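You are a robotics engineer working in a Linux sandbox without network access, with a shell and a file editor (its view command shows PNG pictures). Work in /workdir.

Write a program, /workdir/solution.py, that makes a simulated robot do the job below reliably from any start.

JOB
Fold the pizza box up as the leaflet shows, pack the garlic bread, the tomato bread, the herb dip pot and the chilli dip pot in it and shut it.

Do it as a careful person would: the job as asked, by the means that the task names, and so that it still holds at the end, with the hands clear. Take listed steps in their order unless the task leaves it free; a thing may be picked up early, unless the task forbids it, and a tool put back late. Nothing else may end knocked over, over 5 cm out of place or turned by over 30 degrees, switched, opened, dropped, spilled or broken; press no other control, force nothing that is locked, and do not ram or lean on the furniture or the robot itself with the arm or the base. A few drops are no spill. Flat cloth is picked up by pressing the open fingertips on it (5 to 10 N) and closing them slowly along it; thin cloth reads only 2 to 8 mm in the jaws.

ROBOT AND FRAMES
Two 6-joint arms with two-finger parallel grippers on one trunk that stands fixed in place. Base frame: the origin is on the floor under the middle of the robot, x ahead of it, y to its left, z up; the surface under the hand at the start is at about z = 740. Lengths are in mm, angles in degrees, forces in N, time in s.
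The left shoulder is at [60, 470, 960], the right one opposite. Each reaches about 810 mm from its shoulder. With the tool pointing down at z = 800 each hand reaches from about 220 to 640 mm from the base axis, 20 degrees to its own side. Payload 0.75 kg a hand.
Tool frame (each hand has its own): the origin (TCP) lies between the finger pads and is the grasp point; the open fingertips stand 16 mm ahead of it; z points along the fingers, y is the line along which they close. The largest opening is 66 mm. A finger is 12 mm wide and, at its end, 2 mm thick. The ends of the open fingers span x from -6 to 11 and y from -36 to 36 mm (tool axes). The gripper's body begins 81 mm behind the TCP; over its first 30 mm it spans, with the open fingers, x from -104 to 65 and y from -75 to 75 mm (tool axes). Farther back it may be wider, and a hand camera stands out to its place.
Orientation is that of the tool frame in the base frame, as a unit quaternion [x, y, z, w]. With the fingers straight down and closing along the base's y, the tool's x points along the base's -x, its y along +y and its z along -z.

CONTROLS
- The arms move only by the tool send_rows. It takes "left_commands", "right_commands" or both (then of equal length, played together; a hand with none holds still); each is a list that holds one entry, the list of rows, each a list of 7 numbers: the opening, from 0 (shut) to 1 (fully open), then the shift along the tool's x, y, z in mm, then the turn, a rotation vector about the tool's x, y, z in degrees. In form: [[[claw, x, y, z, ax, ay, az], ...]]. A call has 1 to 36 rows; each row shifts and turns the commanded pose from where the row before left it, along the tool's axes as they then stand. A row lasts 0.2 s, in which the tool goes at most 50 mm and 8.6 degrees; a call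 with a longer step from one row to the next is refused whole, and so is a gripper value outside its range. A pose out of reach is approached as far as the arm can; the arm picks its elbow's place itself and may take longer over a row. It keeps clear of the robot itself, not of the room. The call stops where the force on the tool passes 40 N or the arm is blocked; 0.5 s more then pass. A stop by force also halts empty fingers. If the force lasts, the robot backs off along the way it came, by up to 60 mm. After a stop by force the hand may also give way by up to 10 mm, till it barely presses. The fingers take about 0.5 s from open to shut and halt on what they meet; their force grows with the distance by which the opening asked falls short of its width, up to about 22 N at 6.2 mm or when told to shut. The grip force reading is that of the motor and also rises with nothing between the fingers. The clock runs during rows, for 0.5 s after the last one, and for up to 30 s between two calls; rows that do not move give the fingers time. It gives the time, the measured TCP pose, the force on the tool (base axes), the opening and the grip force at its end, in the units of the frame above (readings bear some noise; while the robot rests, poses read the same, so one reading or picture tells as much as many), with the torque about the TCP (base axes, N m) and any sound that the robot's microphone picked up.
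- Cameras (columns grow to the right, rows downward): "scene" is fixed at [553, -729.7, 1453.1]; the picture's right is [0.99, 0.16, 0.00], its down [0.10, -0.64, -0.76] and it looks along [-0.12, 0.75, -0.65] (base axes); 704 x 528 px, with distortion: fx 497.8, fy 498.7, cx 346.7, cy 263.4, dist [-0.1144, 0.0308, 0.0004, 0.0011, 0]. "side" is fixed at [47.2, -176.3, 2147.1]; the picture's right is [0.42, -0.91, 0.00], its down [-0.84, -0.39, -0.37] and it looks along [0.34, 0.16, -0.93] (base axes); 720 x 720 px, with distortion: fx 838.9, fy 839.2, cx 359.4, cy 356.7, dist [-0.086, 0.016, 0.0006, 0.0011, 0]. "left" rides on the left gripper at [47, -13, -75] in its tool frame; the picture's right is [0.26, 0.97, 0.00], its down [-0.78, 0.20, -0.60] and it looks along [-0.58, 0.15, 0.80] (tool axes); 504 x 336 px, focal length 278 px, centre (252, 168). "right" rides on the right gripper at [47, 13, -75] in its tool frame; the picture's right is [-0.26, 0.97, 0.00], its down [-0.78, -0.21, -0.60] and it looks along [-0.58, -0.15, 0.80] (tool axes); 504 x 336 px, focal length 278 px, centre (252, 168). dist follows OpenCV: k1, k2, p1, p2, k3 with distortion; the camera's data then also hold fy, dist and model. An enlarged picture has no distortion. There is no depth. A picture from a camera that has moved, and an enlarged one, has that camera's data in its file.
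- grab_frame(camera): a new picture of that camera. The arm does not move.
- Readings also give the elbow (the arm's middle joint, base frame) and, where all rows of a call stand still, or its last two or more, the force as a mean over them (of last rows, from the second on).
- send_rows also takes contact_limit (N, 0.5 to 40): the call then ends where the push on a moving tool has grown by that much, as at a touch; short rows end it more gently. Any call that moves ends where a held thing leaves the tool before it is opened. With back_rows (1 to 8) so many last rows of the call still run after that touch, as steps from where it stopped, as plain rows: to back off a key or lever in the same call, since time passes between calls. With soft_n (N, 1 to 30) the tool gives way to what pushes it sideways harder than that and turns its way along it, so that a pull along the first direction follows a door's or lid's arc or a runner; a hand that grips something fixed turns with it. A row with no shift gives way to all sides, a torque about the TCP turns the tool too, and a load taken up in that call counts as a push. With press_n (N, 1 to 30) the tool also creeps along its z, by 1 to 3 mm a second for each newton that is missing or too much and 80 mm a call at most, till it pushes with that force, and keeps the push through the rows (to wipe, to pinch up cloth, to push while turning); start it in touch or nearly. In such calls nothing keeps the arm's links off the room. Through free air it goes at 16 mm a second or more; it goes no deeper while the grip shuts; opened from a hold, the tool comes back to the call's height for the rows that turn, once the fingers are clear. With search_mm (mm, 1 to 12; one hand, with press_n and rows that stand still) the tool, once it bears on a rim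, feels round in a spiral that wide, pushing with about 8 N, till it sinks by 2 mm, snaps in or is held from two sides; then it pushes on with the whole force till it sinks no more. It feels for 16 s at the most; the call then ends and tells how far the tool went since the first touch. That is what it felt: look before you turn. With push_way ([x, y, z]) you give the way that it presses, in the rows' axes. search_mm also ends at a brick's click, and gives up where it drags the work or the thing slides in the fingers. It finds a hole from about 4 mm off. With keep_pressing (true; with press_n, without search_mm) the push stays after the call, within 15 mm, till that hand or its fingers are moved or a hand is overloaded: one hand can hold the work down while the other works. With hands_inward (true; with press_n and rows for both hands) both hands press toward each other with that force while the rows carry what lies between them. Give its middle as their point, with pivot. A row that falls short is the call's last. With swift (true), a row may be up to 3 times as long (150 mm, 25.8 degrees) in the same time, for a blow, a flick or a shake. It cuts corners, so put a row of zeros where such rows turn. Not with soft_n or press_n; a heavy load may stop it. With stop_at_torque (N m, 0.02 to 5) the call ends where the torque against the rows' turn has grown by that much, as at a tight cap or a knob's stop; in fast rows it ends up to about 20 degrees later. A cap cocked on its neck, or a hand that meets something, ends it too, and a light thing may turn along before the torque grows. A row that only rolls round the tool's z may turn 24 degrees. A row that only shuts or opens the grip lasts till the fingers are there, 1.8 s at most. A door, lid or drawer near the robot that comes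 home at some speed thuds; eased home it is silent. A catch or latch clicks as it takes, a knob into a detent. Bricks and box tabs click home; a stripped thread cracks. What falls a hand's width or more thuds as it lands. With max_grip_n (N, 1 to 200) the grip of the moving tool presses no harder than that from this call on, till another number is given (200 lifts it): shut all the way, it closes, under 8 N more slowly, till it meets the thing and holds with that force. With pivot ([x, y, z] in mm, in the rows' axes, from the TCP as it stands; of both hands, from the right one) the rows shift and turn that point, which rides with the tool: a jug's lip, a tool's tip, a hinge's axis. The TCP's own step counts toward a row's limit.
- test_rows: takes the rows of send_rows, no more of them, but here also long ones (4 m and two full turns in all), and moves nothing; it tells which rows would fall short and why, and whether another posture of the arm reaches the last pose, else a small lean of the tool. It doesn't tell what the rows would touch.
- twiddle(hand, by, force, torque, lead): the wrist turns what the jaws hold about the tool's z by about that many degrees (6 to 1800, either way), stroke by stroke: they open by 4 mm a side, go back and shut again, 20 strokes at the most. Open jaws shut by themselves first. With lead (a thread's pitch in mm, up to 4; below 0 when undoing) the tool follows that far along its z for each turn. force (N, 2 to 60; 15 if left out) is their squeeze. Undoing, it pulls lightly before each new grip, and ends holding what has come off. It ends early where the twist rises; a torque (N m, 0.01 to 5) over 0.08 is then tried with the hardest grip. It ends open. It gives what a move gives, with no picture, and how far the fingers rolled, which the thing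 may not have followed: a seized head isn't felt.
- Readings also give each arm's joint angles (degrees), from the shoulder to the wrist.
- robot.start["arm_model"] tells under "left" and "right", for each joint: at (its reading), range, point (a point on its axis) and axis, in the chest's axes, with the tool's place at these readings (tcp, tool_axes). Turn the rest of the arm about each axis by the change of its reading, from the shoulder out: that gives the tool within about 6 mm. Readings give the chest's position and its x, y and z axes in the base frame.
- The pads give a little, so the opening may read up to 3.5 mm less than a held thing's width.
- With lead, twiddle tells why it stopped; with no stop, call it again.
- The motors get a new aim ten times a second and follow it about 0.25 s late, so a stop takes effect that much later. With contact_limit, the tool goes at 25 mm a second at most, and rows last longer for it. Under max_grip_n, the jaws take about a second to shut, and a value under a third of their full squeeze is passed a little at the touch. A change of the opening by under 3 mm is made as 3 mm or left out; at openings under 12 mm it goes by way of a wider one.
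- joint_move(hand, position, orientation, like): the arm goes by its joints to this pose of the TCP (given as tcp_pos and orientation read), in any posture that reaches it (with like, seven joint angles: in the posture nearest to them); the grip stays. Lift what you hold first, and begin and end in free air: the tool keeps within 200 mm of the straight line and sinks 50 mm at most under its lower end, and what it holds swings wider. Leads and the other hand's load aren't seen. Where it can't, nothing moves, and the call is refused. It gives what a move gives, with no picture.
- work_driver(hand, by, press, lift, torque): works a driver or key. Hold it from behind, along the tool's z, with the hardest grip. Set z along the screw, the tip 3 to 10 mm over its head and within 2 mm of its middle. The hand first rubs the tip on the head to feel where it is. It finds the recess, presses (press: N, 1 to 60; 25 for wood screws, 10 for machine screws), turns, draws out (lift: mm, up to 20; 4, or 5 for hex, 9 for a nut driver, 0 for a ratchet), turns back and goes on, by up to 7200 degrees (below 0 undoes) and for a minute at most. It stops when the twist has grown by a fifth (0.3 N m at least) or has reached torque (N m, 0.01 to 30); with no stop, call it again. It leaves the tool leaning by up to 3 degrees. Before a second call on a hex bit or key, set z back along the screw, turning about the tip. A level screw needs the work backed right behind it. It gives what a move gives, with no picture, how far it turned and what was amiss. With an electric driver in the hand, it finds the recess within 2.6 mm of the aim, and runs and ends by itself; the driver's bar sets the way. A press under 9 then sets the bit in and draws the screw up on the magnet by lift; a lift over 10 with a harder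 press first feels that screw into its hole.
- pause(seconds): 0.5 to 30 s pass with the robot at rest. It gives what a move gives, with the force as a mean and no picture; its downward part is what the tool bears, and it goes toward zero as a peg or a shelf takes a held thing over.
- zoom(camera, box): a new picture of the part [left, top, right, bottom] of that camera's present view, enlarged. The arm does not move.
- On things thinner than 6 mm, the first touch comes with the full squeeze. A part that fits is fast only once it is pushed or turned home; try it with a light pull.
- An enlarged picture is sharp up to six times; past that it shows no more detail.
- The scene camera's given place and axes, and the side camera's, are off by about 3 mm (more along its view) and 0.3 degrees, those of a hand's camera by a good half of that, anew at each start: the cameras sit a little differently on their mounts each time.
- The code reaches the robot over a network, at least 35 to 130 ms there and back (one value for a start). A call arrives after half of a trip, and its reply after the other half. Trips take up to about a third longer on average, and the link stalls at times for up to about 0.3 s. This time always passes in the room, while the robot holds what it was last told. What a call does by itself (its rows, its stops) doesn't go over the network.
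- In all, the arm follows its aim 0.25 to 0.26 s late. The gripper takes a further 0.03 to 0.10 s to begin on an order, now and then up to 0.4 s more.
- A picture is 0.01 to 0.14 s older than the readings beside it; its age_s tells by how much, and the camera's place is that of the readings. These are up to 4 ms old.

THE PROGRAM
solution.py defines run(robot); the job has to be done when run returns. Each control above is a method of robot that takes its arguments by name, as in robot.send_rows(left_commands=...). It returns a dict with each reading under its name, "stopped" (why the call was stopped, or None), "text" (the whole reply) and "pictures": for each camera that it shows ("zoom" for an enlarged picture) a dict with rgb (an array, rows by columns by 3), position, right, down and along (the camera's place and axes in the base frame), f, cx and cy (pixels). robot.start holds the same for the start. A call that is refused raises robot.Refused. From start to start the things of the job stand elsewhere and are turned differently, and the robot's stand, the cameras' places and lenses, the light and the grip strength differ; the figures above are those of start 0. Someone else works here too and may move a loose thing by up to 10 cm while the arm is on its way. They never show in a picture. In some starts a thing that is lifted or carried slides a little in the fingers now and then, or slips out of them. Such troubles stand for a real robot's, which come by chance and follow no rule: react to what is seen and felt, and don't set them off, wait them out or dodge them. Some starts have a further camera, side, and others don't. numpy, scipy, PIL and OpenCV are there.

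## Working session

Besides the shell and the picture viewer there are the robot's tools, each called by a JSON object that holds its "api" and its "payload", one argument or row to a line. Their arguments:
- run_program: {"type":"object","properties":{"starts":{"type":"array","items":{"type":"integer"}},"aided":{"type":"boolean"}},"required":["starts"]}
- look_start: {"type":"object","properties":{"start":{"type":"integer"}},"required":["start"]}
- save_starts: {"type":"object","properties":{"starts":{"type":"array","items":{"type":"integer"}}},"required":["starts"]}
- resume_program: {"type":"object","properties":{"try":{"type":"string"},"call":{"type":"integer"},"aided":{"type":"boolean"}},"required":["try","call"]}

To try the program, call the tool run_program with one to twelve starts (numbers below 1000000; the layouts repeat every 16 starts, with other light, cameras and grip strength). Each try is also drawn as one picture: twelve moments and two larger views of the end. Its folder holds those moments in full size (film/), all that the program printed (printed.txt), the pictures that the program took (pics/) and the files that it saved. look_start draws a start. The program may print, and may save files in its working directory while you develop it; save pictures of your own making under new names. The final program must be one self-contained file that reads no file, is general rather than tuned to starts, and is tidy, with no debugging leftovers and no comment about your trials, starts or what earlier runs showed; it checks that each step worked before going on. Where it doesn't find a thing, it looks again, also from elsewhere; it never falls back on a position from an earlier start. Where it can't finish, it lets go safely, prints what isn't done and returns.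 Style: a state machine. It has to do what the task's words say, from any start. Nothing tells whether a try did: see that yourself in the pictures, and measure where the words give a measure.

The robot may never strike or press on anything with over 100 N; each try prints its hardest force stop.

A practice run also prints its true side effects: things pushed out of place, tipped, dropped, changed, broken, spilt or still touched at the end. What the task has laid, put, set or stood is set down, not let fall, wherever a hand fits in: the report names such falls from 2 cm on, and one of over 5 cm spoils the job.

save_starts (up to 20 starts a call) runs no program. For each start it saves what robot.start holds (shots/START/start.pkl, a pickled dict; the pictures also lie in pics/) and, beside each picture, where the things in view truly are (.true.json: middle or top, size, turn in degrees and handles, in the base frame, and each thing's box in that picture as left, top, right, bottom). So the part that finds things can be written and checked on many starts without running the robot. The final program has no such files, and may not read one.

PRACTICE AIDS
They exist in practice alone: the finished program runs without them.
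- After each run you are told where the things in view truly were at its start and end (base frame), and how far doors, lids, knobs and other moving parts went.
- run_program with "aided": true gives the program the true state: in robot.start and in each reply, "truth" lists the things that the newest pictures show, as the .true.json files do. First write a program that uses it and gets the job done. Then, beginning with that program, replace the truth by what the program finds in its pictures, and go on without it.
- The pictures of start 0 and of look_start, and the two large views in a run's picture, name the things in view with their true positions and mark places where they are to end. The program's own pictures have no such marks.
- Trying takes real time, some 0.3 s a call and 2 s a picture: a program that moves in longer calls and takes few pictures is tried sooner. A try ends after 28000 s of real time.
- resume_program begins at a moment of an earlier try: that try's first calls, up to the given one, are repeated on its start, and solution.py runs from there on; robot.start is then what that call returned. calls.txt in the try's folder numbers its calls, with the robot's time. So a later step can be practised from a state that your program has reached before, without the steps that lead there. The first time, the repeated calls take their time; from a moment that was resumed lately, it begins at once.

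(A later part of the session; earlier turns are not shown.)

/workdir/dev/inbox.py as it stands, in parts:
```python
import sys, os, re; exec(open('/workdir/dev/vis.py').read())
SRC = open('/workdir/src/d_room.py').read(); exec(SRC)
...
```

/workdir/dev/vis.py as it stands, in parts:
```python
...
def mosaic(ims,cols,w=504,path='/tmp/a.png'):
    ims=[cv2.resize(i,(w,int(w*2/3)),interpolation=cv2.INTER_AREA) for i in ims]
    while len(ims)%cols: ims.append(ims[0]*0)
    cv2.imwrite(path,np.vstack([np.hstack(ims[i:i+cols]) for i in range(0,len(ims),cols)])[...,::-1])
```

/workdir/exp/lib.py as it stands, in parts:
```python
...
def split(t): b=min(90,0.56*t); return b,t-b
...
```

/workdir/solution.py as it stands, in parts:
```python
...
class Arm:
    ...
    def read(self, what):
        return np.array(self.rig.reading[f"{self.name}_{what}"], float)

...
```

{"api": "run_program", "payload": {
  "starts": [306,307,308,309,310,311,312,313,314,315,316,317]
}}

```text
start 306: the program ran to its end; ended at 1660 s after 765 calls; force stops 0; side effects: none; picture: runs/160_start306/film.png
truly, at the start (base frame, mm): pizza box middle [411.0, 154.0, 741.0], turned 159.0 degrees; garlic bread middle [466.0, 466.0, 750.0], turned -105.0 degrees; pizza box inside top [410.0, 153.0, 743.0], turned 159.0 degrees; tomato bread middle [671.0, 419.0, 750.0], turned -102.0 degrees; herb dip pot middle [401.0, -296.0, 751.0], turned -76.0 degrees; chilli dip pot middle [588.0, -284.0, 751.0], turned -108.0 degrees; pizza box lid middle [328.0, -67.0, 741.0], turned to 0.0 degrees (shut 90.0, open 0.0); pizza box right lid wing middle [228.0, -33.0, 741.0], turned to 0.0 degrees (shut 90.0, open 0.0); pizza box right side middle [303.0, 195.0, 741.0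], turned to 0.0 degrees (shut 90.0, open 0.0); pizza box lid flap middle [289.0, -171.0, 741.0], turned to 0.0 degrees (shut 90.0, open 0.0); pizza box back wall middle [369.0, 41.0, 741.0], turned to -0.0 degrees (shut 90.0, open 0.0); pizza box right front ear middle [346.0, 309.0, 741.0], turned to -0.0 degrees (shut 90.0, open 0.0); pizza box right back ear middle [261.0, 82.0, 741.0], turned to 0.0 degrees (shut 90.0, open 0.0); pizza box front wall middle [453.0, 267.0, 741.0], turned to -0.0 degrees (shut 90.0, open 0.0); pizza box left lid wing middle [426.0, -107.0, 741.0], turned to 0.0 degrees (shut 90.0, open 0.0); pizza box wall top middle [463.0, 293.0, 741.0], turned to 0.0 degrees (shut 90.0, open 0.0)
truly, at the end (base frame, mm): pizza box middle [421.0, 125.0, 741.0], turned -179.0 degrees; garlic bread middle [453.0, 150.0, 753.0], turned -178.0 degrees; pizza box inside top [421.0, 123.0, 743.0], turned -179.0 degrees; tomato bread middle [384.0, 152.0, 753.0], turned 2.0 degrees; herb dip pot middle [456.0, 74.0, 754.0], turned -133.0 degrees; chilli dip pot middle [387.0, 69.0, 754.0], turned -106.0 degrees; pump barrel middle [355.0, -492.0, 794.0], turned -90.0 degrees; pump plunger middle [355.0, -438.0, 811.0], turned -90.0 degrees; pump barrel middle [355.0, -382.0, 794.0], turned -90.0 degrees; pump plunger middle [355.0, -548.0, 811.0], turned -90.0 degrees; pizza box wall top middle [418.0, 218.0, 790.0], turned to 89.7 degrees (shut 90.0, open 0.0); sauce jar middle [520.0, -545.0, 780.0], turned -93.0 degrees; pizza box right front ear middle [356.0, 217.0, 766.0], turned to 89.6 degrees (shut 90.0, open 0.0); pump lid middle [511.0, -416.0, 768.0], turned -86.0 degrees; pizza box front wall middle [418.0, 222.0, 766.0], turned to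 89.4 degrees (shut 90.0, open 0.0); pizza box inner wall middle [419.0, 215.0, 766.0], turned to 89.4 degrees (shut 90.0, open 0.0)
truly, parts that move: pizza box lid turns from 90 (shut) to 0 (open) degrees: 0 at the start, -15.5 to 93.6 on the way, 92.8 at the end; pizza box right lid wing turns from 90 (shut) to 0 (open) degrees: 0 at the start, 0 to 172 on the way, 90.3 at the end; pizza box right side turns from 90 (shut) to 0 (open) degrees: 0 at the start, 0 to 147.2 on the way, 89.5 at the end; pizza box lid flap turns from 90 (shut) to 0 (open) degrees: 0 at the start, -25.8 to 126.4 on the way, 86.8 at the end; pizza box back wall turns from 90 (shut) to 0 (open) degrees: -0 at the start, -0.5 to 90.6 on the way, 87.4 at the end; pizza box right front ear turns from 90 (shut) to 0 (open) degrees: -0 at the start, -29.8 to 151.1 on the way, 89.6 at the end; pizza box right back ear turns from 90 (shut) to 0 (open) degrees: 0 at the start, -29.7 to 155.5 on the way, 89.5 at the end; pizza box front wall turns from 90 (shut) to 0 (open) degrees: -0 at the start, -0.2 to 90.5 on the way, 89.4 at the end
The box is folded, packed and shut.

start 307: the program ran to its end; ended at 1565 s after 708 calls; force stops 0; side effects: none; picture: runs/160_start307/film.png
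truly, at the start (base frame, mm): pizza box middle [485.0, 182.0, 741.0], turned -176.0 degrees; garlic bread middle [350.0, 481.0, 750.0], turned -114.0 degrees; pizza box inside top [486.0, 181.0, 743.0], turned -176.0 degrees; tomato bread middle [637.0, 473.0, 750.0], turned -93.0 degrees; herb dip pot middle [395.0, -296.0, 751.0], turned -83.0 degrees; chilli dip pot middle [642.0, -185.0, 751.0], turned -112.0 degrees; pizza box right lid wing middle [396.0, -64.0, 741.0], turned to 0.0 degrees (shut 90.0, open 0.0); pizza box right back ear middle [378.0, 54.0, 741.0], turned to 0.0 degrees (shut 90.0, open 0.0); pizza box lid middle [502.0, -54.0, 741.0], turned to 0.0 degrees (shut 90.0, open 0.0); pizza box lid flap middle [509.0, -164.0, 741.0], turned to 0.0 degrees (shut 90.0, open 0.0); pizza box right front ear middle [362.0, 296.0, 741.0], turned to -0.0 degrees (shut 90.0, open 0.0); pizza box back wall middle [494.0, 62.0, 741.0], turned to -0.0 degrees (shut 90.0, open 0.0); pizza box right side middle [370.0, 174.0, 741.0], turned to 0.0 degrees (shut 90.0, open 0.0); pizza box front wall middle [477.0, 303.0, 741.0], turned to -0.0 degrees (shut 90.0, open 0.0); pizza box wall top middle [475.0, 330.0, 741.0], turned to -0.0 degrees (shut 90.0, open 0.0); pizza box inner wall middle [473.0, 357.0, 741.0], turned to 0.0 degrees (shut 90.0, open 0.0)
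truly, at the end (base frame, mm): pizza box middle [391.0, 225.0, 741.0], turned -178.0 degrees; pizza box inside top [391.0, 224.0, 743.0], turned -178.0 degrees; tomato bread middle [353.0, 259.0, 753.0], turned 3.0 degrees; herb dip pot middle [429.0, 176.0, 754.0], turned 9.0 degrees; chilli dip pot middle [359.0, 173.0, 754.0], turned -49.0 degrees; pump barrel middle [405.0, -492.0, 794.0], turned -90.0 degrees; pump plunger middle [405.0, -438.0, 811.0], turned -90.0 degrees; pump barrel middle [405.0, -382.0, 794.0], turned -90.0 degrees; pump plunger middle [405.0, -548.0, 811.0], turned -90.0 degrees; pizza box wall top middle [387.0, 319.0, 790.0], turned to 87.8 degrees (shut 90.0, open 0.0); pizza box right front ear middle [324.0, 316.0, 766.0], turned to 89.6 degrees (shut 90.0, open 0.0); pizza box front wall middle [387.0, 322.0, 766.0], turned to 89.4 degrees (shut 90.0, open 0.0); pizza box lid flap middle [387.0, 310.0, 771.0], turned to 87.3 degrees (shut 90.0, open 0.0); pizza box inner wall middle [387.0, 315.0, 766.0], turned to 91.3 degrees (shut 90.0, open 0.0); pizza box left front ear middle [449.0, 321.0, 766.0], turned to 89.6 degrees (shut 90.0, open 0.0); pizza box lid middle [391.0, 218.0, 790.0], turned to 92.2 degrees (shut 90.0, open 0.0)
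truly, parts that move: pizza box right lid wing turns from 90 (shut) to 0 (open) degrees: 0 at the start, 0 to 172 on the way, 94.3 at the end; pizza box right back ear turns from 90 (shut) to 0 (open) degrees: 0 at the start, -40.3 to 151.2 on the way, 89.4 at the end; pizza box lid turns from 90 (shut) to 0 (open) degrees: 0 at the start, -16.2 to 93.2 on the way, 92.2 at the end; pizza box lid flap turns from 90 (shut) to 0 (open) degrees: 0 at the start, -24.6 to 126.2 on the way, 87.3 at the end; pizza box right front ear turns from 90 (shut) to 0 (open) degrees: -0 at the start, -40.3 to 151.8 on the way, 89.6 at the end; pizza box back wall turns from 90 (shut) to 0 (open) degrees: -0 at the start, -0.4 to 90.6 on the way, 87.4 at the end; pizza box right side turns from 90 (shut) to 0 (open) degrees: 0 at the start, 0 to 149.7 on the way, 89.5 at the end; pizza box front wall turns from 90 (shut) to 0 (open) degrees: -0 at the start, -0.2 to 90.5 on the way, 89.4 at the end
The box is folded, packed and shut.

start 308: the program ran to its end; ended at 1733 s after 773 calls; force stops 0; side effects: none; picture: runs/160_start308/film.png
truly, at the start (base frame, mm): pizza box middle [422.0, 91.0, 741.0], turned 175.0 degrees; garlic bread middle [334.0, 348.0, 750.0], turned -77.0 degrees; pizza box inside top [422.0, 89.0, 743.0], turned 175.0 degrees; tomato bread middle [469.0, 378.0, 750.0], turned -99.0 degrees; herb dip pot middle [525.0, -312.0, 751.0], turned -84.0 degrees; chilli dip pot middle [648.0, -255.0, 751.0], turned -120.0 degrees; pizza box right lid wing middle [296.0, -139.0, 741.0], turned to 0.0 degrees (shut 90.0, open 0.0); pizza box lid middle [402.0, -145.0, 741.0], turned to 0.0 degrees (shut 90.0, open 0.0); pizza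 box right back ear middle [297.0, -19.0, 741.0], turned to 0.0 degrees (shut 90.0, open 0.0); pizza box back wall middle [412.0, -30.0, 741.0], turned to -0.0 degrees (shut 90.0, open 0.0); pizza box lid flap middle [392.0, -255.0, 741.0], turned to 0.0 degrees (shut 90.0, open 0.0); pizza box left lid wing middle [507.0, -157.0, 741.0], turned to 0.0 degrees (shut 90.0, open 0.0); pizza box right front ear middle [317.0, 223.0, 741.0], turned to -0.0 degrees (shut 90.0, open 0.0); pizza box front wall middle [432.0, 211.0, 741.0], turned to -0.0 degrees (shut 90.0, open 0.0); pizza box wall top middle [435.0, 238.0, 741.0], turned to -0.0 degrees (shut 90.0, open 0.0); pizza box inner wall middle [437.0, 265.0, 741.0], turned to 0.0 degrees (shut 90.0, open 0.0)
truly, at the end (base frame, mm): pizza box middle [375.0, 218.0, 741.0], turned -179.0 degrees; garlic bread middle [409.0, 241.0, 753.0], turned -178.0 degrees; pizza box inside top [375.0, 217.0, 743.0], turned -179.0 degrees; tomato bread middle [340.0, 250.0, 753.0], turned 1.0 degrees; herb dip pot middle [408.0, 163.0, 754.0], turned 126.0 degrees; chilli dip pot middle [342.0, 168.0, 754.0], turned -59.0 degrees; pump barrel middle [405.0, -382.0, 794.0], turned -90.0 degrees; pump barrel middle [405.0, -492.0, 794.0], turned -90.0 degrees; pump plunger middle [405.0, -438.0, 811.0], turned -90.0 degrees; pump plunger middle [405.0, -548.0, 811.0], turned -90.0 degrees; pizza box wall top middle [373.0, 312.0, 790.0], turned to 89.8 degrees (shut 90.0, open 0.0); pizza box right front ear middle [310.0, 310.0, 766.0], turned to 89.6 degrees (shut 90.0, open 0.0); pizza box front wall middle [373.0, 315.0, 766.0], turned to 89.4 degrees (shut 90.0, open 0.0); pizza box lid flap middle [373.0, 304.0, 770.0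], turned to 87.0 degrees (shut 90.0, open 0.0); pizza box inner wall middle [373.0, 308.0, 766.0], turned to 89.4 degrees (shut 90.0, open 0.0); pizza box left front ear middle [435.0, 313.0, 766.0], turned to 89.6 degrees (shut 90.0, open 0.0)
truly, parts that move: pizza box right lid wing turns from 90 (shut) to 0 (open) degrees: 0 at the start, 0 to 169.1 on the way, 87.8 at the end; pizza box lid turns from 90 (shut) to 0 (open) degrees: 0 at the start, -10.9 to 92.7 on the way, 92.6 at the end; pizza box right back ear turns from 90 (shut) to 0 (open) degrees: 0 at the start, -33.7 to 150.5 on the way, 89.4 at the end; pizza box back wall turns from 90 (shut) to 0 (open) degrees: -0 at the start, -0.4 to 90.5 on the way, 87.4 at the end; pizza box lid flap turns from 90 (shut) to 0 (open) degrees: 0 at the start, -24.3 to 126.1 on the way, 87 at the end; pizza box left lid wing turns from 90 (shut) to 0 (open) degrees: 0 at the start, 0 to 172 on the way, 94.6 at the end; pizza box right front ear turns from 90 (shut) to 0 (open) degrees: -0 at the start, -33.7 to 151 on the way, 89.6 at the end; pizza box front wall turns from 90 (shut) to 0 (open) degrees: -0 at the start, -0.2 to 90.5 on the way, 89.4 at the end
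The box is folded, packed and shut.

start 309: the program ran to its end; ended at 1620 s after 733 calls; force stops 0; side effects: none; picture: runs/160_start309/film.png
truly, at the start (base frame, mm): pizza box middle [481.0, 116.0, 741.0], turned -179.0 degrees; garlic bread middle [457.0, 434.0, 750.0], turned -86.0 degrees; pizza box inside top [481.0, 114.0, 743.0], turned -179.0 degrees; tomato bread middle [592.0, 399.0, 750.0], turned -94.0 degrees; herb dip pot middle [540.0, -309.0, 751.0], turned -72.0 degrees; chilli dip pot middle [693.0, -250.0, 751.0], turned -72.0 degrees; pizza box right front ear middle [363.0, 236.0, 741.0], turned to -0.0 degrees (shut 90.0, open 0.0); pizza box right side middle [365.0, 114.0, 741.0], turned to 0.0 degrees (shut 90.0, open 0.0); pizza box right lid wing middle [380.0, -126.0, 741.0], turned to 0.0 degrees (shut 90.0, open 0.0); pizza box right back ear middle [368.0, -7.0, 741.0], turned to 0.0 degrees (shut 90.0, open 0.0); pizza box front wall middle [479.0, 237.0, 741.0], turned to -0.0 degrees (shut 90.0, open 0.0); pizza box wall top middle [478.0, 264.0, 741.0], turned to -0.0 degrees (shut 90.0, open 0.0); pizza box inner wall middle [478.0, 291.0, 741.0], turned to 0.0 degrees (shut 90.0, open 0.0); pizza box lid middle [486.0, -120.0, 741.0], turned to 0.0 degrees (shut 90.0, open 0.0); pizza box back wall middle [483.0, -5.0, 741.0], turned to -0.0 degrees (shut 90.0, open 0.0); pizza box lid flap middle [488.0, -231.0, 741.0], turned to 0.0 degrees (shut 90.0, open 0.0)
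truly, at the end (base frame, mm): pizza box middle [421.0, 217.0, 741.0], turned -179.0 degrees; garlic bread middle [451.0, 254.0, 753.0], turned 2.0 degrees; tomato bread middle [381.0, 244.0, 753.0], turned -179.0 degrees; herb dip pot middle [457.0, 165.0, 754.0], turned -132.0 degrees; chilli dip pot middle [389.0, 164.0, 754.0], turned -12.0 degrees; pump barrel middle [455.0, -492.0, 794.0], turned -90.0 degrees; pump plunger middle [455.0, -438.0, 811.0], turned -90.0 degrees; pump barrel middle [455.0, -382.0, 794.0], turned -90.0 degrees; pump plunger middle [455.0, -548.0, 811.0], turned -90.0 degrees; pizza box wall top middle [419.0, 311.0, 790.0], turned to 88.8 degrees (shut 90.0, open 0.0); pizza box front wall middle [419.0, 314.0, 766.0], turned to 89.4 degrees (shut 90.0, open 0.0); pizza box lid flap middle [420.0, 302.0, 770.0], turned to 86.9 degrees (shut 90.0, open 0.0); pizza box inner wall middle [420.0, 307.0, 766.0], turned to 90.4 degrees (shut 90.0, open 0.0); pizza box left front ear middle [482.0, 311.0, 766.0], turned to 89.6 degrees (shut 90.0, open 0.0); pizza box right lid wing middle [333.0, 212.0, 770.0], turned to 88.4 degrees (shut 90.0, open 0.0); pizza box right side middle [329.0, 216.0, 766.0], turned to 89.4 degrees (shut 90.0, open 0.0)
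truly, parts that move: pizza box right front ear turns from 90 (shut) to 0 (open) degrees: -0 at the start, -43.5 to 150.2 on the way, 89.6 at the end; pizza box right side turns from 90 (shut) to 0 (open) degrees: 0 at the start, 0 to 150.5 on the way, 89.4 at the end; pizza box right lid wing turns from 90 (shut) to 0 (open) degrees: 0 at the start, 0 to 164.6 on the way, 88.4 at the end; pizza box right back ear turns from 90 (shut) to 0 (open) degrees: 0 at the start, -43.4 to 152.9 on the way, 89.4 at the end; pizza box front wall turns from 90 (shut) to 0 (open) degrees: -0 at the start, -0.2 to 90.6 on the way, 89.4 at the end; pizza box wall top turns from 90 (shut) to 0 (open) degrees: -0 at the start, -0.1 to 97.3 on the way, 88.8 at the end; pizza box inner wall turns from 90 (shut) to 0 (open) degrees: 0 at the start, -3.5 to 107.4 on the way, 90.4 at the end; pizza box lid turns from 90 (shut) to 0 (open) degrees: 0 at the start, -11.6 to 93.4 on the way, 92.7 at the end
The box is folded, packed and shut.

start 310: the program ran to its end; ended at 1722 s after 784 calls; force stops 0; side effects: none; picture: runs/160_start310/film.png
truly, at the start (base frame, mm): pizza box middle [474.0, 84.0, 741.0], turned 155.0 degrees; garlic bread middle [414.0, 384.0, 750.0], turned -88.0 degrees; pizza box inside top [474.0, 83.0, 743.0], turned 155.0 degrees; tomato bread middle [621.0, 368.0, 750.0], turned -78.0 degrees; herb dip pot middle [651.0, -157.0, 751.0], turned -111.0 degrees; chilli dip pot middle [659.0, -254.0, 751.0], turned -135.0 degrees; pizza box right lid wing middle [278.0, -89.0, 741.0], turned to 0.0 degrees (shut 90.0, open 0.0); pizza box right back ear middle [319.0, 24.0, 741.0], turned to 0.0 degrees (shut 90.0, open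 0.0); pizza box lid middle [375.0, -130.0, 741.0], turned to 0.0 degrees (shut 90.0, open 0.0); pizza box back wall middle [424.0, -25.0, 741.0], turned to -0.0 degrees (shut 90.0, open 0.0); pizza box right front ear middle [420.0, 244.0, 741.0], turned to -0.0 degrees (shut 90.0, open 0.0); pizza box right side middle [369.0, 133.0, 741.0], turned to 0.0 degrees (shut 90.0, open 0.0); pizza box lid flap middle [329.0, -231.0, 741.0], turned to 0.0 degrees (shut 90.0, open 0.0); pizza box front wall middle [525.0, 194.0, 741.0], turned to -0.0 degrees (shut 90.0, open 0.0); pizza box wall top middle [536.0, 219.0, 741.0], turned to -0.0 degrees (shut 90.0, open 0.0); pizza box inner wall middle [547.0, 244.0, 741.0], turned to 0.0 degrees (shut 90.0, open 0.0)
truly, at the end (base frame, mm): pizza box middle [421.0, 212.0, 741.0], turned -180.0 degrees; garlic bread middle [454.0, 239.0, 753.0], turned 179.0 degrees; tomato bread middle [383.0, 247.0, 753.0], turned -3.0 degrees; herb dip pot middle [455.0, 157.0, 754.0], turned -51.0 degrees; chilli dip pot middle [386.0, 158.0, 754.0], turned -75.0 degrees; pump barrel middle [455.0, -492.0, 794.0], turned -90.0 degrees; pump plunger middle [455.0, -438.0, 811.0], turned -90.0 degrees; pump barrel middle [455.0, -382.0, 794.0], turned -90.0 degrees; pizza box wall top middle [420.0, 306.0, 790.0], turned to 89.2 degrees (shut 90.0, open 0.0); pump plunger middle [455.0, -548.0, 811.0], turned -90.0 degrees; pizza box front wall middle [420.0, 309.0, 766.0], turned to 89.4 degrees (shut 90.0, open 0.0); pizza box lid flap middle [420.0, 298.0, 769.0], turned to 86.7 degrees (shut 90.0, open 0.0); pizza box inner wall middle [420.0, 302.0, 766.0], turned to 90.0 degrees (shut 90.0, open 0.0); pizza box left front ear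 middle [483.0, 306.0, 766.0], turned to 89.6 degrees (shut 90.0, open 0.0); pizza box right lid wing middle [333.0, 208.0, 770.0], turned to 88.4 degrees (shut 90.0, open 0.0); pizza box right side middle [329.0, 212.0, 766.0], turned to 89.5 degrees (shut 90.0, open 0.0)
truly, parts that move: pizza box right lid wing turns from 90 (shut) to 0 (open) degrees: 0 at the start, 0 to 166.6 on the way, 88.4 at the end; pizza box right back ear turns from 90 (shut) to 0 (open) degrees: 0 at the start, -34.2 to 150.4 on the way, 89.4 at the end; pizza box lid turns from 90 (shut) to 0 (open) degrees: 0 at the start, -10.7 to 93.6 on the way, 93 at the end; pizza box back wall turns from 90 (shut) to 0 (open) degrees: -0 at the start, -1.5 to 90.6 on the way, 87.4 at the end; pizza box right front ear turns from 90 (shut) to 0 (open) degrees: -0 at the start, -34.2 to 151.7 on the way, 89.6 at the end; pizza box right side turns from 90 (shut) to 0 (open) degrees: 0 at the start, 0 to 148.2 on the way, 89.5 at the end; pizza box lid flap turns from 90 (shut) to 0 (open) degrees: 0 at the start, -26.2 to 126.3 on the way, 86.7 at the end; pizza box front wall turns from 90 (shut) to 0 (open) degrees: -0 at the start, -0.2 to 90.5 on the way, 89.4 at the end
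The box is folded, packed and shut.

start 311: the program ran to its end; ended at 1785 s after 835 calls; force stops 2, the hardest at 40 N; side effects: none; picture: runs/160_start311/film.png
truly, at the start (base frame, mm): pizza box middle [488.0, 145.0, 741.0], turned 171.0 degrees; garlic bread middle [342.0, 406.0, 750.0], turned -54.0 degrees; pizza box inside top [488.0, 144.0, 743.0], turned 171.0 degrees; tomato bread middle [632.0, 476.0, 750.0], turned -93.0 degrees; herb dip pot middle [453.0, -300.0, 751.0], turned -60.0 degrees; chilli dip pot middle [591.0, -276.0, 751.0], turned -118.0 degrees; pizza box right lid wing middle [345.0, -74.0, 741.0], turned to 0.0 degrees (shut 90.0, open 0.0); pizza box lid middle [450.0, -88.0, 741.0], turned to 0.0 degrees (shut 90.0, open 0.0); pizza box right back ear middle [355.0, 45.0, 741.0], turned to 0.0 degrees (shut 90.0, open 0.0); pizza box right front ear middle [394.0, 285.0, 741.0], turned to -0.0 degrees (shut 90.0, open 0.0); pizza box lid flap middle [433.0, -197.0, 741.0], turned to 0.0 degrees (shut 90.0, open 0.0); pizza box right side middle [374.0, 164.0, 741.0], turned to 0.0 degrees (shut 90.0, open 0.0); pizza box front wall middle [508.0, 265.0, 741.0], turned to -0.0 degrees (shut 90.0, open 0.0); pizza box back wall middle [469.0, 26.0, 741.0], turned to -0.0 degrees (shut 90.0, open 0.0); pizza box wall top middle [512.0, 292.0, 741.0], turned to -0.0 degrees (shut 90.0, open 0.0); pizza box inner wall middle [517.0, 318.0, 741.0], turned to 0.0 degrees (shut 90.0, open 0.0)
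truly, at the end (base frame, mm): pizza box middle [426.0, 125.0, 741.0], turned -179.0 degrees; garlic bread middle [460.0, 154.0, 753.0], turned -179.0 degrees; pizza box inside top [426.0, 124.0, 743.0], turned -179.0 degrees; tomato bread middle [391.0, 160.0, 753.0], turned 1.0 degrees; herb dip pot middle [462.0, 76.0, 754.0], turned -120.0 degrees; chilli dip pot middle [391.0, 73.0, 754.0], turned -26.0 degrees; pump barrel middle [355.0, -492.0, 794.0], turned -90.0 degrees; pump plunger middle [355.0, -438.0, 811.0], turned -90.0 degrees; pump barrel middle [355.0, -382.0, 794.0], turned -90.0 degrees; pump plunger middle [355.0, -548.0, 811.0], turned -90.0 degrees; sauce jar middle [520.0, -545.0, 780.0], turned -93.0 degrees; pizza box wall top middle [424.0, 219.0, 790.0], turned to 88.9 degrees (shut 90.0, open 0.0); pump lid middle [511.0, -416.0, 768.0], turned -86.0 degrees; pizza box right front ear middle [362.0, 217.0, 766.0], turned to 89.6 degrees (shut 90.0, open 0.0); pizza box front wall middle [424.0, 222.0, 766.0], turned to 89.4 degrees (shut 90.0, open 0.0); pizza box lid flap middle [424.0, 210.0, 771.0], turned to 87.3 degrees (shut 90.0, open 0.0)
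truly, parts that move: pizza box right lid wing turns from 90 (shut) to 0 (open) degrees: 0 at the start, 0 to 171.3 on the way, 87.8 at the end; pizza box lid turns from 90 (shut) to 0 (open) degrees: 0 at the start, -12.2 to 93.5 on the way, 92.3 at the end; pizza box right back ear turns from 90 (shut) to 0 (open) degrees: 0 at the start, -47.8 to 151.5 on the way, 89.4 at the end; pizza box right front ear turns from 90 (shut) to 0 (open) degrees: -0 at the start, -48.9 to 152 on the way, 89.6 at the end; pizza box lid flap turns from 90 (shut) to 0 (open) degrees: 0 at the start, -21.7 to 125.7 on the way, 87.3 at the end; pizza box right side turns from 90 (shut) to 0 (open) degrees: 0 at the start, 0 to 151.8 on the way, 89.5 at the end; pizza box front wall turns from 90 (shut) to 0 (open) degrees: -0 at the start, -0.1 to 90.5 on the way, 89.4 at the end; pizza box back wall turns from 90 (shut) to 0 (open) degrees: -0 at the start, -0.4 to 90.6 on the way, 87.3 at the end
While raising back wall and lid: stopped in row 6 (left hand): the force on the tool passed its limit at 40 N (the readings are from after the stop); the commanded pose is now the measured one
While raising back wall and lid: stopped in row 6 (left hand): the force on the tool passed its limit at 40 N (the readings are from after the stop); the commanded pose is now the measured one
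The box is folded, packed and shut.

start 312: the program ran to its end; ended at 1911 s after 873 calls; force stops 2, the hardest at 40 N; side effects: none; picture: runs/160_start312/film.png
truly, at the start (base frame, mm): pizza box middle [446.0, 170.0, 741.0], turned -176.0 degrees; garlic bread middle [613.0, 402.0, 750.0], turned -90.0 degrees; pizza box inside top [446.0, 169.0, 743.0], turned -176.0 degrees; tomato bread middle [649.0, 506.0, 750.0], turned -90.0 degrees; herb dip pot middle [519.0, -301.0, 751.0], turned -71.0 degrees; chilli dip pot middle [684.0, -240.0, 751.0], turned -134.0 degrees; pizza box right lid wing middle [358.0, -76.0, 741.0], turned to 0.0 degrees (shut 90.0, open 0.0); pizza box lid middle [464.0, -65.0, 741.0], turned to 0.0 degrees (shut 90.0, open 0.0); pizza box right back ear middle [340.0, 42.0, 741.0], turned to 0.0 degrees (shut 90.0, open 0.0); pizza box inner wall middle [432.0, 345.0, 741.0], turned to 0.0 degrees (shut 90.0, open 0.0); pizza box wall top middle [434.0, 318.0, 741.0], turned to -0.0 degrees (shut 90.0, open 0.0); pizza box lid flap middle [472.0, -176.0, 741.0], turned to 0.0 degrees (shut 90.0, open 0.0); pizza box front wall middle [437.0, 291.0, 741.0], turned to -0.0 degrees (shut 90.0, open 0.0); pizza box back wall middle [455.0, 50.0, 741.0], turned to -0.0 degrees (shut 90.0, open 0.0); pizza box right front ear middle [321.0, 284.0, 741.0], turned to -0.0 degrees (shut 90.0, open 0.0); pizza box left front ear middle [552.0, 301.0, 741.0], turned to -0.0 degrees (shut 90.0, open 0.0)
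truly, at the end (base frame, mm): pizza box middle [419.0, 213.0, 741.0], turned -178.0 degrees; garlic bread middle [451.0, 244.0, 753.0], turned 3.0 degrees; pizza box inside top [419.0, 212.0, 743.0], turned -178.0 degrees; tomato bread middle [381.0, 240.0, 753.0], turned 2.0 degrees; herb dip pot middle [457.0, 164.0, 754.0], turned -129.0 degrees; chilli dip pot middle [390.0, 160.0, 754.0], turned -73.0 degrees; pump barrel middle [455.0, -492.0, 794.0], turned -90.0 degrees; pump plunger middle [455.0, -438.0, 811.0], turned -90.0 degrees; pump barrel middle [455.0, -382.0, 794.0], turned -90.0 degrees; pizza box wall top middle [416.0, 307.0, 789.0], turned to 91.4 degrees (shut 90.0, open 0.0); pump plunger middle [455.0, -548.0, 811.0], turned -90.0 degrees; pizza box right front ear middle [353.0, 305.0, 766.0], turned to 89.6 degrees (shut 90.0, open 0.0); pizza box front wall middle [415.0, 310.0, 766.0], turned to 89.4 degrees (shut 90.0, open 0.0); pizza box lid flap middle [416.0, 299.0, 769.0], turned to 86.9 degrees (shut 90.0, open 0.0); pizza box inner wall middle [416.0, 303.0, 766.0], turned to 87.7 degrees (shut 90.0, open 0.0); pizza box left front ear middle [478.0, 309.0, 766.0], turned to 89.6 degrees (shut 90.0, open 0.0)
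truly, parts that move: pizza box right lid wing turns from 90 (shut) to 0 (open) degrees: 0 at the start, 0 to 171.3 on the way, 88 at the end; pizza box lid turns from 90 (shut) to 0 (open) degrees: 0 at the start, -12 to 93.2 on the way, 92.7 at the end; pizza box right back ear turns from 90 (shut) to 0 (open) degrees: 0 at the start, -36.1 to 150.9 on the way, 89.4 at the end; pizza box inner wall turns from 90 (shut) to 0 (open) degrees: 0 at the start, -0.1 to 105.5 on the way, 87.7 at the end; pizza box wall top turns from 90 (shut) to 0 (open) degrees: -0 at the start, -0.1 to 97.4 on the way, 91.4 at the end; pizza box lid flap turns from 90 (shut) to 0 (open) degrees: 0 at the start, -25.8 to 125.9 on the way, 86.9 at the end; pizza box front wall turns from 90 (shut) to 0 (open) degrees: -0 at the start, -0.2 to 90.5 on the way, 89.4 at the end; pizza box back wall turns from 90 (shut) to 0 (open) degrees: -0 at the start, -0.7 to 90.6 on the way, 87.4 at the end
While raising the side walls: left hand out of reach, approached as far as the arm can: row 5 (row 5: the arm can't take that pose from this posture; short by 5.0 mm and 1.0 degrees)
While locking the inner wall: stopped in row 2 (right hand): the force on the tool passed its limit at 40 N (the readings are from after the stop); the commanded pose is now the measured one
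While raising back wall and lid: stopped in row 6 (left hand): the force on the tool passed its limit at 40 N (the readings are from after the stop); the commanded pose is now the measured one
The box is folded, packed and shut.

start 313: the program ran to its end; ended at 1582 s after 728 calls; force stops 0; side effects: none; picture: runs/160_start313/film.png
truly, at the start (base frame, mm): pizza box middle [387.0, 186.0, 741.0], turned 175.0 degrees; garlic bread middle [364.0, 472.0, 750.0], turned -104.0 degrees; pizza box inside top [387.0, 184.0, 743.0], turned 175.0 degrees; tomato bread middle [571.0, 475.0, 750.0], turned -109.0 degrees; herb dip pot middle [329.0, -294.0, 751.0], turned -54.0 degrees; chilli dip pot middle [624.0, -279.0, 751.0], turned -91.0 degrees; pizza box lid middle [365.0, -49.0, 741.0], turned to 0.0 degrees (shut 90.0, open 0.0); pizza box right lid wing middle [260.0, -43.0, 741.0], turned to 0.0 degrees (shut 90.0, open 0.0); pizza box lid flap middle [355.0, -160.0, 741.0], turned to 0.0 degrees (shut 90.0, open 0.0); pizza box left lid wing middle [470.0, -62.0, 741.0], turned to 0.0 degrees (shut 90.0, open 0.0); pizza box back wall middle [376.0, 66.0, 741.0], turned to -0.0 degrees (shut 90.0, open 0.0); pizza box front wall middle [398.0, 306.0, 741.0], turned to -0.0 degrees (shut 90.0, open 0.0); pizza box wall top middle [401.0, 333.0, 741.0], turned to -0.0 degrees (shut 90.0, open 0.0); pizza box inner wall middle [403.0, 360.0, 741.0], turned to 0.0 degrees (shut 90.0, open 0.0); pizza box right back ear middle [261.0, 77.0, 741.0], turned to 0.0 degrees (shut 90.0, open 0.0); pizza box left front ear middle [513.0, 297.0, 741.0], turned to -0.0 degrees (shut 90.0, open 0.0)
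truly, at the end (base frame, mm): pizza box middle [419.0, 168.0, 741.0], turned -180.0 degrees; garlic bread middle [454.0, 197.0, 753.0], turned 0.0 degrees; pizza box inside top [419.0, 166.0, 743.0], turned -180.0 degrees; tomato bread middle [384.0, 196.0, 753.0], turned 180.0 degrees; herb dip pot middle [456.0, 118.0, 754.0], turned 36.0 degrees; chilli dip pot middle [382.0, 113.0, 754.0], turned -60.0 degrees; pump barrel middle [355.0, -492.0, 794.0], turned -90.0 degrees; pump barrel middle [355.0, -382.0, 794.0], turned -90.0 degrees; pump plunger middle [355.0, -438.0, 811.0], turned -90.0 degrees; pump plunger middle [355.0, -548.0, 811.0], turned -90.0 degrees; pizza box wall top middle [418.0, 261.0, 790.0], turned to 90.4 degrees (shut 90.0, open 0.0); pizza box right front ear middle [356.0, 261.0, 766.0], turned to 89.6 degrees (shut 90.0, open 0.0); pizza box front wall middle [418.0, 265.0, 766.0], turned to 89.4 degrees (shut 90.0, open 0.0); pizza box inner wall middle [418.0, 258.0, 766.0], turned to 88.7 degrees (shut 90.0, open 0.0); pizza box lid flap middle [418.0, 253.0, 768.0], turned to 86.4 degrees (shut 90.0, open 0.0); sauce jar middle [520.0, -545.0, 780.0], turned -93.0 degrees
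truly, parts that move: pizza box lid turns from 90 (shut) to 0 (open) degrees: 0 at the start, -10.5 to 93.8 on the way, 93.3 at the end; pizza box right lid wing turns from 90 (shut) to 0 (open) degrees: 0 at the start, 0 to 165.9 on the way, 87.9 at the end; pizza box lid flap turns from 90 (shut) to 0 (open) degrees: 0 at the start, -25.5 to 125.4 on the way, 86.4 at the end; pizza box left lid wing turns from 90 (shut) to 0 (open) degrees: 0 at the start, 0 to 172 on the way, 94 at the end; pizza box back wall turns from 90 (shut) to 0 (open) degrees: -0 at the start, -0.5 to 90.6 on the way, 87.4 at the end; pizza box front wall turns from 90 (shut) to 0 (open) degrees: -0 at the start, -0.2 to 90.5 on the way, 89.4 at the end; pizza box wall top turns from 90 (shut) to 0 (open) degrees: -0 at the start, -0.1 to 97.4 on the way, 90.4 at the end; pizza box inner wall turns from 90 (shut) to 0 (open) degrees: 0 at the start, -3.1 to 105 on the way, 88.7 at the end
The box is folded, packed and shut.

start 314: the program ran to its end; ended at 1736 s after 792 calls; force stops 0; side effects: none; picture: runs/160_start314/film.png
truly, at the start (base frame, mm): pizza box middle [397.0, 153.0, 741.0], turned -175.0 degrees; garlic bread middle [433.0, 509.0, 750.0], turned -121.0 degrees; pizza box inside top [397.0, 152.0, 743.0], turned -175.0 degrees; tomato bread middle [650.0, 405.0, 750.0], turned -75.0 degrees; herb dip pot middle [345.0, -288.0, 751.0], turned -86.0 degrees; chilli dip pot middle [631.0, -300.0, 751.0], turned -127.0 degrees; pizza box right lid wing middle [313.0, -95.0, 741.0], turned to 0.0 degrees (shut 90.0, open 0.0); pizza box lid middle [418.0, -82.0, 741.0], turned to 0.0 degrees (shut 90.0, open 0.0); pizza box inner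 wall middle [381.0, 328.0, 741.0], turned to 0.0 degrees (shut 90.0, open 0.0); pizza box right back ear middle [293.0, 23.0, 741.0], turned to 0.0 degrees (shut 90.0, open 0.0); pizza box wall top middle [384.0, 301.0, 741.0], turned to -0.0 degrees (shut 90.0, open 0.0); pizza box left front ear middle [501.0, 286.0, 741.0], turned to -0.0 degrees (shut 90.0, open 0.0); pizza box back wall middle [408.0, 33.0, 741.0], turned to -0.0 degrees (shut 90.0, open 0.0); pizza box front wall middle [386.0, 274.0, 741.0], turned to -0.0 degrees (shut 90.0, open 0.0); pizza box lid flap middle [428.0, -192.0, 741.0], turned to 0.0 degrees (shut 90.0, open 0.0); pizza box left lid wing middle [524.0, -76.0, 741.0], turned to 0.0 degrees (shut 90.0, open 0.0)
truly, at the end (base frame, mm): pizza box middle [418.0, 138.0, 741.0], turned -180.0 degrees; garlic bread middle [451.0, 169.0, 753.0], turned -179.0 degrees; pizza box inside top [418.0, 136.0, 743.0], turned -180.0 degrees; tomato bread middle [383.0, 167.0, 753.0], turned 0.0 degrees; herb dip pot middle [454.0, 90.0, 754.0], turned 4.0 degrees; chilli dip pot middle [382.0, 90.0, 754.0], turned -37.0 degrees; pump barrel middle [355.0, -492.0, 794.0], turned -90.0 degrees; pump plunger middle [355.0, -438.0, 811.0], turned -90.0 degrees; pump barrel middle [355.0, -382.0, 794.0], turned -90.0 degrees; pump plunger middle [355.0, -548.0, 811.0], turned -90.0 degrees; pizza box wall top middle [418.0, 231.0, 790.0], turned to 89.2 degrees (shut 90.0, open 0.0); pizza box right front ear middle [355.0, 231.0, 766.0], turned to 89.6 degrees (shut 90.0, open 0.0); sauce jar middle [520.0, -545.0, 780.0], turned -93.0 degrees; pizza box front wall middle [418.0, 235.0, 766.0], turned to 89.4 degrees (shut 90.0, open 0.0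); pump lid middle [511.0, -416.0, 768.0], turned -86.0 degrees; pizza box lid flap middle [418.0, 223.0, 771.0], turned to 87.3 degrees (shut 90.0, open 0.0)
truly, parts that move: pizza box right lid wing turns from 90 (shut) to 0 (open) degrees: 0 at the start, 0 to 169.7 on the way, 87.8 at the end; pizza box lid turns from 90 (shut) to 0 (open) degrees: 0 at the start, -11.1 to 93.1 on the way, 92.3 at the end; pizza box inner wall turns from 90 (shut) to 0 (open) degrees: 0 at the start, -2.8 to 108.4 on the way, 89.9 at the end; pizza box right back ear turns from 90 (shut) to 0 (open) degrees: 0 at the start, -47.6 to 151.9 on the way, 89.4 at the end; pizza box wall top turns from 90 (shut) to 0 (open) degrees: -0 at the start, -0.1 to 97.1 on the way, 89.2 at the end; pizza box left front ear turns from 90 (shut) to 0 (open) degrees: -0 at the start, -22.7 to 153 on the way, 89.6 at the end; pizza box back wall turns from 90 (shut) to 0 (open) degrees: -0 at the start, -0.7 to 90.6 on the way, 87.3 at the end; pizza box front wall turns from 90 (shut) to 0 (open) degrees: -0 at the start, -0.2 to 90.5 on the way, 89.4 at the end
The box is folded, packed and shut.

start 315: the program ran to its end; ended at 1719 s after 750 calls; force stops 0; side effects: none; picture: runs/160_start315/film.png
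truly, at the start (base frame, mm): pizza box middle [455.0, 139.0, 741.0], turned 177.0 degrees; garlic bread middle [490.0, 423.0, 750.0], turned -106.0 degrees; pizza box inside top [455.0, 138.0, 743.0], turned 177.0 degrees; tomato bread middle [626.0, 489.0, 750.0], turned -109.0 degrees; herb dip pot middle [522.0, -303.0, 751.0], turned -86.0 degrees; chilli dip pot middle [690.0, -156.0, 751.0], turned -111.0 degrees; pizza box right back ear middle [333.0, 26.0, 741.0], turned to 0.0 degrees (shut 90.0, open 0.0); pizza box right lid wing middle [336.0, -94.0, 741.0], turned to 0.0 degrees (shut 90.0, open 0.0); pizza box right front ear middle [346.0, 268.0, 741.0], turned to -0.0 degrees (shut 90.0, open 0.0); pizza box inner wall middle [464.0, 314.0, 741.0], turned to 0.0 degrees (shut 90.0, open 0.0); pizza box wall top middle [463.0, 287.0, 741.0], turned to -0.0 degrees (shut 90.0, open 0.0); pizza box lid middle [442.0, -97.0, 741.0], turned to 0.0 degrees (shut 90.0, open 0.0); pizza box back wall middle [448.0, 19.0, 741.0], turned to -0.0 degrees (shut 90.0, open 0.0); pizza box front wall middle [461.0, 260.0, 741.0], turned to -0.0 degrees (shut 90.0, open 0.0); pizza box right side middle [339.0, 146.0, 741.0], turned to 0.0 degrees (shut 90.0, open 0.0); pizza box lid flap middle [436.0, -207.0, 741.0], turned to 0.0 degrees (shut 90.0, open 0.0)
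truly, at the end (base frame, mm): pizza box middle [417.0, 201.0, 741.0], turned -178.0 degrees; garlic bread middle [450.0, 227.0, 753.0], turned -176.0 degrees; pizza box inside top [417.0, 199.0, 743.0], turned -178.0 degrees; tomato bread middle [378.0, 231.0, 753.0], turned -178.0 degrees; herb dip pot middle [455.0, 153.0, 754.0], turned -144.0 degrees; chilli dip pot middle [384.0, 148.0, 754.0], turned -52.0 degrees; pump barrel middle [455.0, -492.0, 794.0], turned -90.0 degrees; pump plunger middle [455.0, -438.0, 811.0], turned -90.0 degrees; pump barrel middle [455.0, -382.0, 794.0], turned -90.0 degrees; pump plunger middle [455.0, -548.0, 811.0], turned -90.0 degrees; pizza box wall top middle [414.0, 295.0, 790.0], turned to 89.5 degrees (shut 90.0, open 0.0); pizza box right front ear middle [352.0, 293.0, 766.0], turned to 89.6 degrees (shut 90.0, open 0.0); pizza box front wall middle [414.0, 298.0, 766.0], turned to 89.4 degrees (shut 90.0, open 0.0); pizza box inner wall middle [414.0, 291.0, 766.0], turned to 89.7 degrees (shut 90.0, open 0.0); pizza box lid flap middle [414.0, 286.0, 768.0], turned to 86.5 degrees (shut 90.0, open 0.0); pizza box left front ear middle [476.0, 296.0, 766.0], turned to 89.6 degrees (shut 90.0, open 0.0)
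truly, parts that move: pizza box right back ear turns from 90 (shut) to 0 (open) degrees: 0 at the start, -48.2 to 150.3 on the way, 89.4 at the end; pizza box right lid wing turns from 90 (shut) to 0 (open) degrees: 0 at the start, 0 to 165.9 on the way, 88.7 at the end; pizza box right front ear turns from 90 (shut) to 0 (open) degrees: -0 at the start, -48.3 to 149.5 on the way, 89.6 at the end; pizza box inner wall turns from 90 (shut) to 0 (open) degrees: 0 at the start, -0.1 to 105.4 on the way, 89.7 at the end; pizza box wall top turns from 90 (shut) to 0 (open) degrees: -0 at the start, -0.1 to 97 on the way, 89.5 at the end; pizza box lid turns from 90 (shut) to 0 (open) degrees: 0 at the start, -8.8 to 93.6 on the way, 93.1 at the end; pizza box back wall turns from 90 (shut) to 0 (open) degrees: -0 at the start, -0.8 to 90.5 on the way, 87.4 at the end; pizza box front wall turns from 90 (shut) to 0 (open) degrees: -0 at the start, -0.2 to 90.5 on the way, 89.4 at the end
The box is folded, packed and shut.

start 316: the program ran to its end; ended at 1587 s after 716 calls; force stops 0; side effects: none; picture: runs/160_start316/film.png
truly, at the start (base frame, mm): pizza box middle [445.0, 136.0, 741.0], turned -179.0 degrees; garlic bread middle [468.0, 416.0, 750.0], turned -82.0 degrees; pizza box inside top [445.0, 135.0, 743.0], turned -179.0 degrees; tomato bread middle [679.0, 422.0, 750.0], turned -118.0 degrees; herb dip pot middle [532.0, -312.0, 751.0], turned -111.0 degrees; chilli dip pot middle [697.0, -290.0, 751.0], turned -123.0 degrees; pizza box right lid wing middle [345.0, -105.0, 741.0], turned to 0.0 degrees (shut 90.0, open 0.0); pizza box right back ear middle [332.0, 14.0, 741.0], turned to 0.0 degrees (shut 90.0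, open 0.0); pizza box right front ear middle [327.0, 256.0, 741.0], turned to -0.0 degrees (shut 90.0, open 0.0); pizza box lid middle [451.0, -100.0, 741.0], turned to 0.0 degrees (shut 90.0, open 0.0); pizza box back wall middle [448.0, 16.0, 741.0], turned to -0.0 degrees (shut 90.0, open 0.0); pizza box front wall middle [442.0, 257.0, 741.0], turned to -0.0 degrees (shut 90.0, open 0.0); pizza box right side middle [329.0, 134.0, 741.0], turned to 0.0 degrees (shut 90.0, open 0.0); pizza box wall top middle [441.0, 285.0, 741.0], turned to -0.0 degrees (shut 90.0, open 0.0); pizza box inner wall middle [441.0, 312.0, 741.0], turned to 0.0 degrees (shut 90.0, open 0.0); pizza box lid flap middle [453.0, -211.0, 741.0], turned to 0.0 degrees (shut 90.0, open 0.0)
truly, at the end (base frame, mm): pizza box middle [415.0, 210.0, 741.0], turned -177.0 degrees; garlic bread middle [447.0, 230.0, 753.0], turned -177.0 degrees; pizza box inside top [415.0, 208.0, 743.0], turned -177.0 degrees; tomato bread middle [376.0, 227.0, 753.0], turned -176.0 degrees; herb dip pot middle [452.0, 155.0, 754.0], turned 162.0 degrees; chilli dip pot middle [385.0, 152.0, 754.0], turned -30.0 degrees; pump barrel middle [455.0, -492.0, 794.0], turned -90.0 degrees; pump plunger middle [455.0, -438.0, 811.0], turned -90.0 degrees; pump barrel middle [455.0, -382.0, 794.0], turned -90.0 degrees; pizza box wall top middle [409.0, 303.0, 790.0], turned to 90.1 degrees (shut 90.0, open 0.0); pump plunger middle [455.0, -548.0, 811.0], turned -90.0 degrees; pizza box right front ear middle [347.0, 300.0, 766.0], turned to 89.6 degrees (shut 90.0, open 0.0); pizza box front wall middle [409.0, 307.0, 766.0], turned to 89.4 degrees (shut 90.0, open 0.0); pizza box lid flap middle [410.0, 295.0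, 769.0], turned to 86.1 degrees (shut 90.0, open 0.0); pizza box inner wall middle [410.0, 300.0, 766.0], turned to 89.7 degrees (shut 90.0, open 0.0); pizza box left front ear middle [472.0, 307.0, 766.0], turned to 89.6 degrees (shut 90.0, open 0.0)
truly, parts that move: pizza box right lid wing turns from 90 (shut) to 0 (open) degrees: 0 at the start, 0 to 167.7 on the way, 89.1 at the end; pizza box right back ear turns from 90 (shut) to 0 (open) degrees: 0 at the start, -33.9 to 152.9 on the way, 89.4 at the end; pizza box right front ear turns from 90 (shut) to 0 (open) degrees: -0 at the start, -33.9 to 153.5 on the way, 89.6 at the end; pizza box lid turns from 90 (shut) to 0 (open) degrees: 0 at the start, -8.9 to 94.1 on the way, 92.9 at the end; pizza box back wall turns from 90 (shut) to 0 (open) degrees: -0 at the start, -1.3 to 90.6 on the way, 87.4 at the end; pizza box front wall turns from 90 (shut) to 0 (open) degrees: -0 at the start, -0.2 to 90.5 on the way, 89.4 at the end; pizza box right side turns from 90 (shut) to 0 (open) degrees: 0 at the start, 0 to 148.1 on the way, 89.5 at the end; pizza box wall top turns from 90 (shut) to 0 (open) degrees: -0 at the start, -0.1 to 97.4 on the way, 90.1 at the end
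The box is folded, packed and shut.

start 317: the program ran to its end; ended at 1576 s after 733 calls; force stops 0; side effects: none; picture: runs/160_start317/film.png
truly, at the start (base frame, mm): pizza box middle [445.0, 60.0, 741.0], turned 147.0 degrees; garlic bread middle [399.0, 368.0, 750.0], turned -75.0 degrees; pizza box inside top [444.0, 59.0, 743.0], turned 147.0 degrees; tomato bread middle [520.0, 385.0, 750.0], turned -117.0 degrees; herb dip pot middle [445.0, -292.0, 751.0], turned -77.0 degrees; chilli dip pot middle [638.0, -287.0, 751.0], turned -108.0 degrees; pizza box lid middle [316.0, -138.0, 741.0], turned to 0.0 degrees (shut 90.0, open 0.0); pizza box back wall middle [379.0, -41.0, 741.0], turned to -0.0 degrees (shut 90.0, open 0.0); pizza box right lid wing middle [226.0, -83.0, 741.0], turned to 0.0 degrees (shut 90.0, open 0.0); pizza box right back ear middle [283.0, 22.0, 741.0], turned to 0.0 degrees (shut 90.0, open 0.0); pizza box left lid wing middle [403.0, -198.0, 741.0], turned to 0.0 degrees (shut 90.0, open 0.0); pizza box left back ear middle [476.0, -104.0, 741.0], turned to 0.0 degrees (shut 90.0, open 0.0); pizza box lid flap middle [255.0, -231.0, 741.0], turned to 0.0 degrees (shut 90.0, open 0.0); pizza box right side middle [348.0, 123.0, 741.0], turned to 0.0 degrees (shut 90.0, open 0.0); pizza box left side middle [542.0, -3.0, 741.0], turned to 0.0 degrees (shut 90.0, open 0.0); pizza box right front ear middle [415.0, 226.0, 741.0], turned to -0.0 degrees (shut 90.0, open 0.0)
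truly, at the end (base frame, mm): pizza box middle [404.0, 171.0, 741.0], turned -179.0 degrees; garlic bread middle [437.0, 202.0, 753.0], turned 2.0 degrees; tomato bread middle [368.0, 187.0, 753.0], turned -178.0 degrees; herb dip pot middle [438.0, 122.0, 754.0], turned 48.0 degrees; chilli dip pot middle [368.0, 117.0, 754.0], turned -15.0 degrees; pump barrel middle [355.0, -492.0, 794.0], turned -90.0 degrees; pump barrel middle [355.0, -382.0, 794.0], turned -90.0 degrees; pump plunger middle [355.0, -438.0, 811.0], turned -90.0 degrees; pump plunger middle [355.0, -548.0, 811.0], turned -90.0 degrees; pizza box wall top middle [403.0, 264.0, 789.0], turned to 90.7 degrees (shut 90.0, open 0.0); pizza box front wall middle [403.0, 268.0, 766.0], turned to 89.4 degrees (shut 90.0, open 0.0); pizza box lid flap middle [403.0, 256.0, 770.0], turned to 86.9 degrees (shut 90.0, open 0.0); pizza box inner wall middle [403.0, 260.0, 766.0], turned to 88.4 degrees (shut 90.0, open 0.0); sauce jar middle [520.0, -545.0, 780.0], turned -93.0 degrees; pump lid middle [511.0, -416.0, 768.0], turned -86.0 degrees; pizza box left front ear middle [465.0, 265.0, 766.0], turned to 89.6 degrees (shut 90.0, open 0.0)
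truly, parts that move: pizza box lid turns from 90 (shut) to 0 (open) degrees: 0 at the start, -14.3 to 93.1 on the way, 92.7 at the end; pizza box back wall turns from 90 (shut) to 0 (open) degrees: -0 at the start, -1.2 to 90.6 on the way, 87.4 at the end; pizza box right lid wing turns from 90 (shut) to 0 (open) degrees: 0 at the start, 0 to 168.7 on the way, 87.8 at the end; pizza box right back ear turns from 90 (shut) to 0 (open) degrees: 0 at the start, -30.3 to 151.4 on the way, 89.4 at the end; pizza box left lid wing turns from 90 (shut) to 0 (open) degrees: 0 at the start, 0 to 172 on the way, 93.7 at the end; pizza box left back ear turns from 90 (shut) to 0 (open) degrees: 0 at the start, -24.5 to 146.6 on the way, 89.4 at the end; pizza box lid flap turns from 90 (shut) to 0 (open) degrees: 0 at the start, -22.2 to 125.4 on the way, 86.9 at the end; pizza box right side turns from 90 (shut) to 0 (open) degrees: 0 at the start, 0 to 147.3 on the way, 89.4 at the end
The box is folded, packed and shut.
```

```bash
cd /workdir && python3 - <<'E'
exec(open('/workdir/dev/vis.py').read())
import os
ims=[]
for s in range(306,318):
    fs=sorted(glob.glob(f'/workdir/runs/160_start{s}/pics/*_right.png'), key=lambda f:int(os.path.basename(f).split('_')[0]))
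    for f in fs[-2:]:
        im=cv2.imread(f)[...,::-1].copy(); cv2.putText(im,f'{s} {os.path.basename(f)[:-10]}',(8,30),0,1,(255,255,0),2); ims.append(im)
mosaic(ims,4,w=400)
E
for s in $(seq 306 317); do grep -ciE "slip|fell|drop|left the tool" runs/160_start$s/printed.txt; done | tr '\n' ' '; cmp solution.py backup/solution_160.py && echo unchanged
```

```text
0 0 0 0 0 0 0 0 0 0 0 0 unchanged
```

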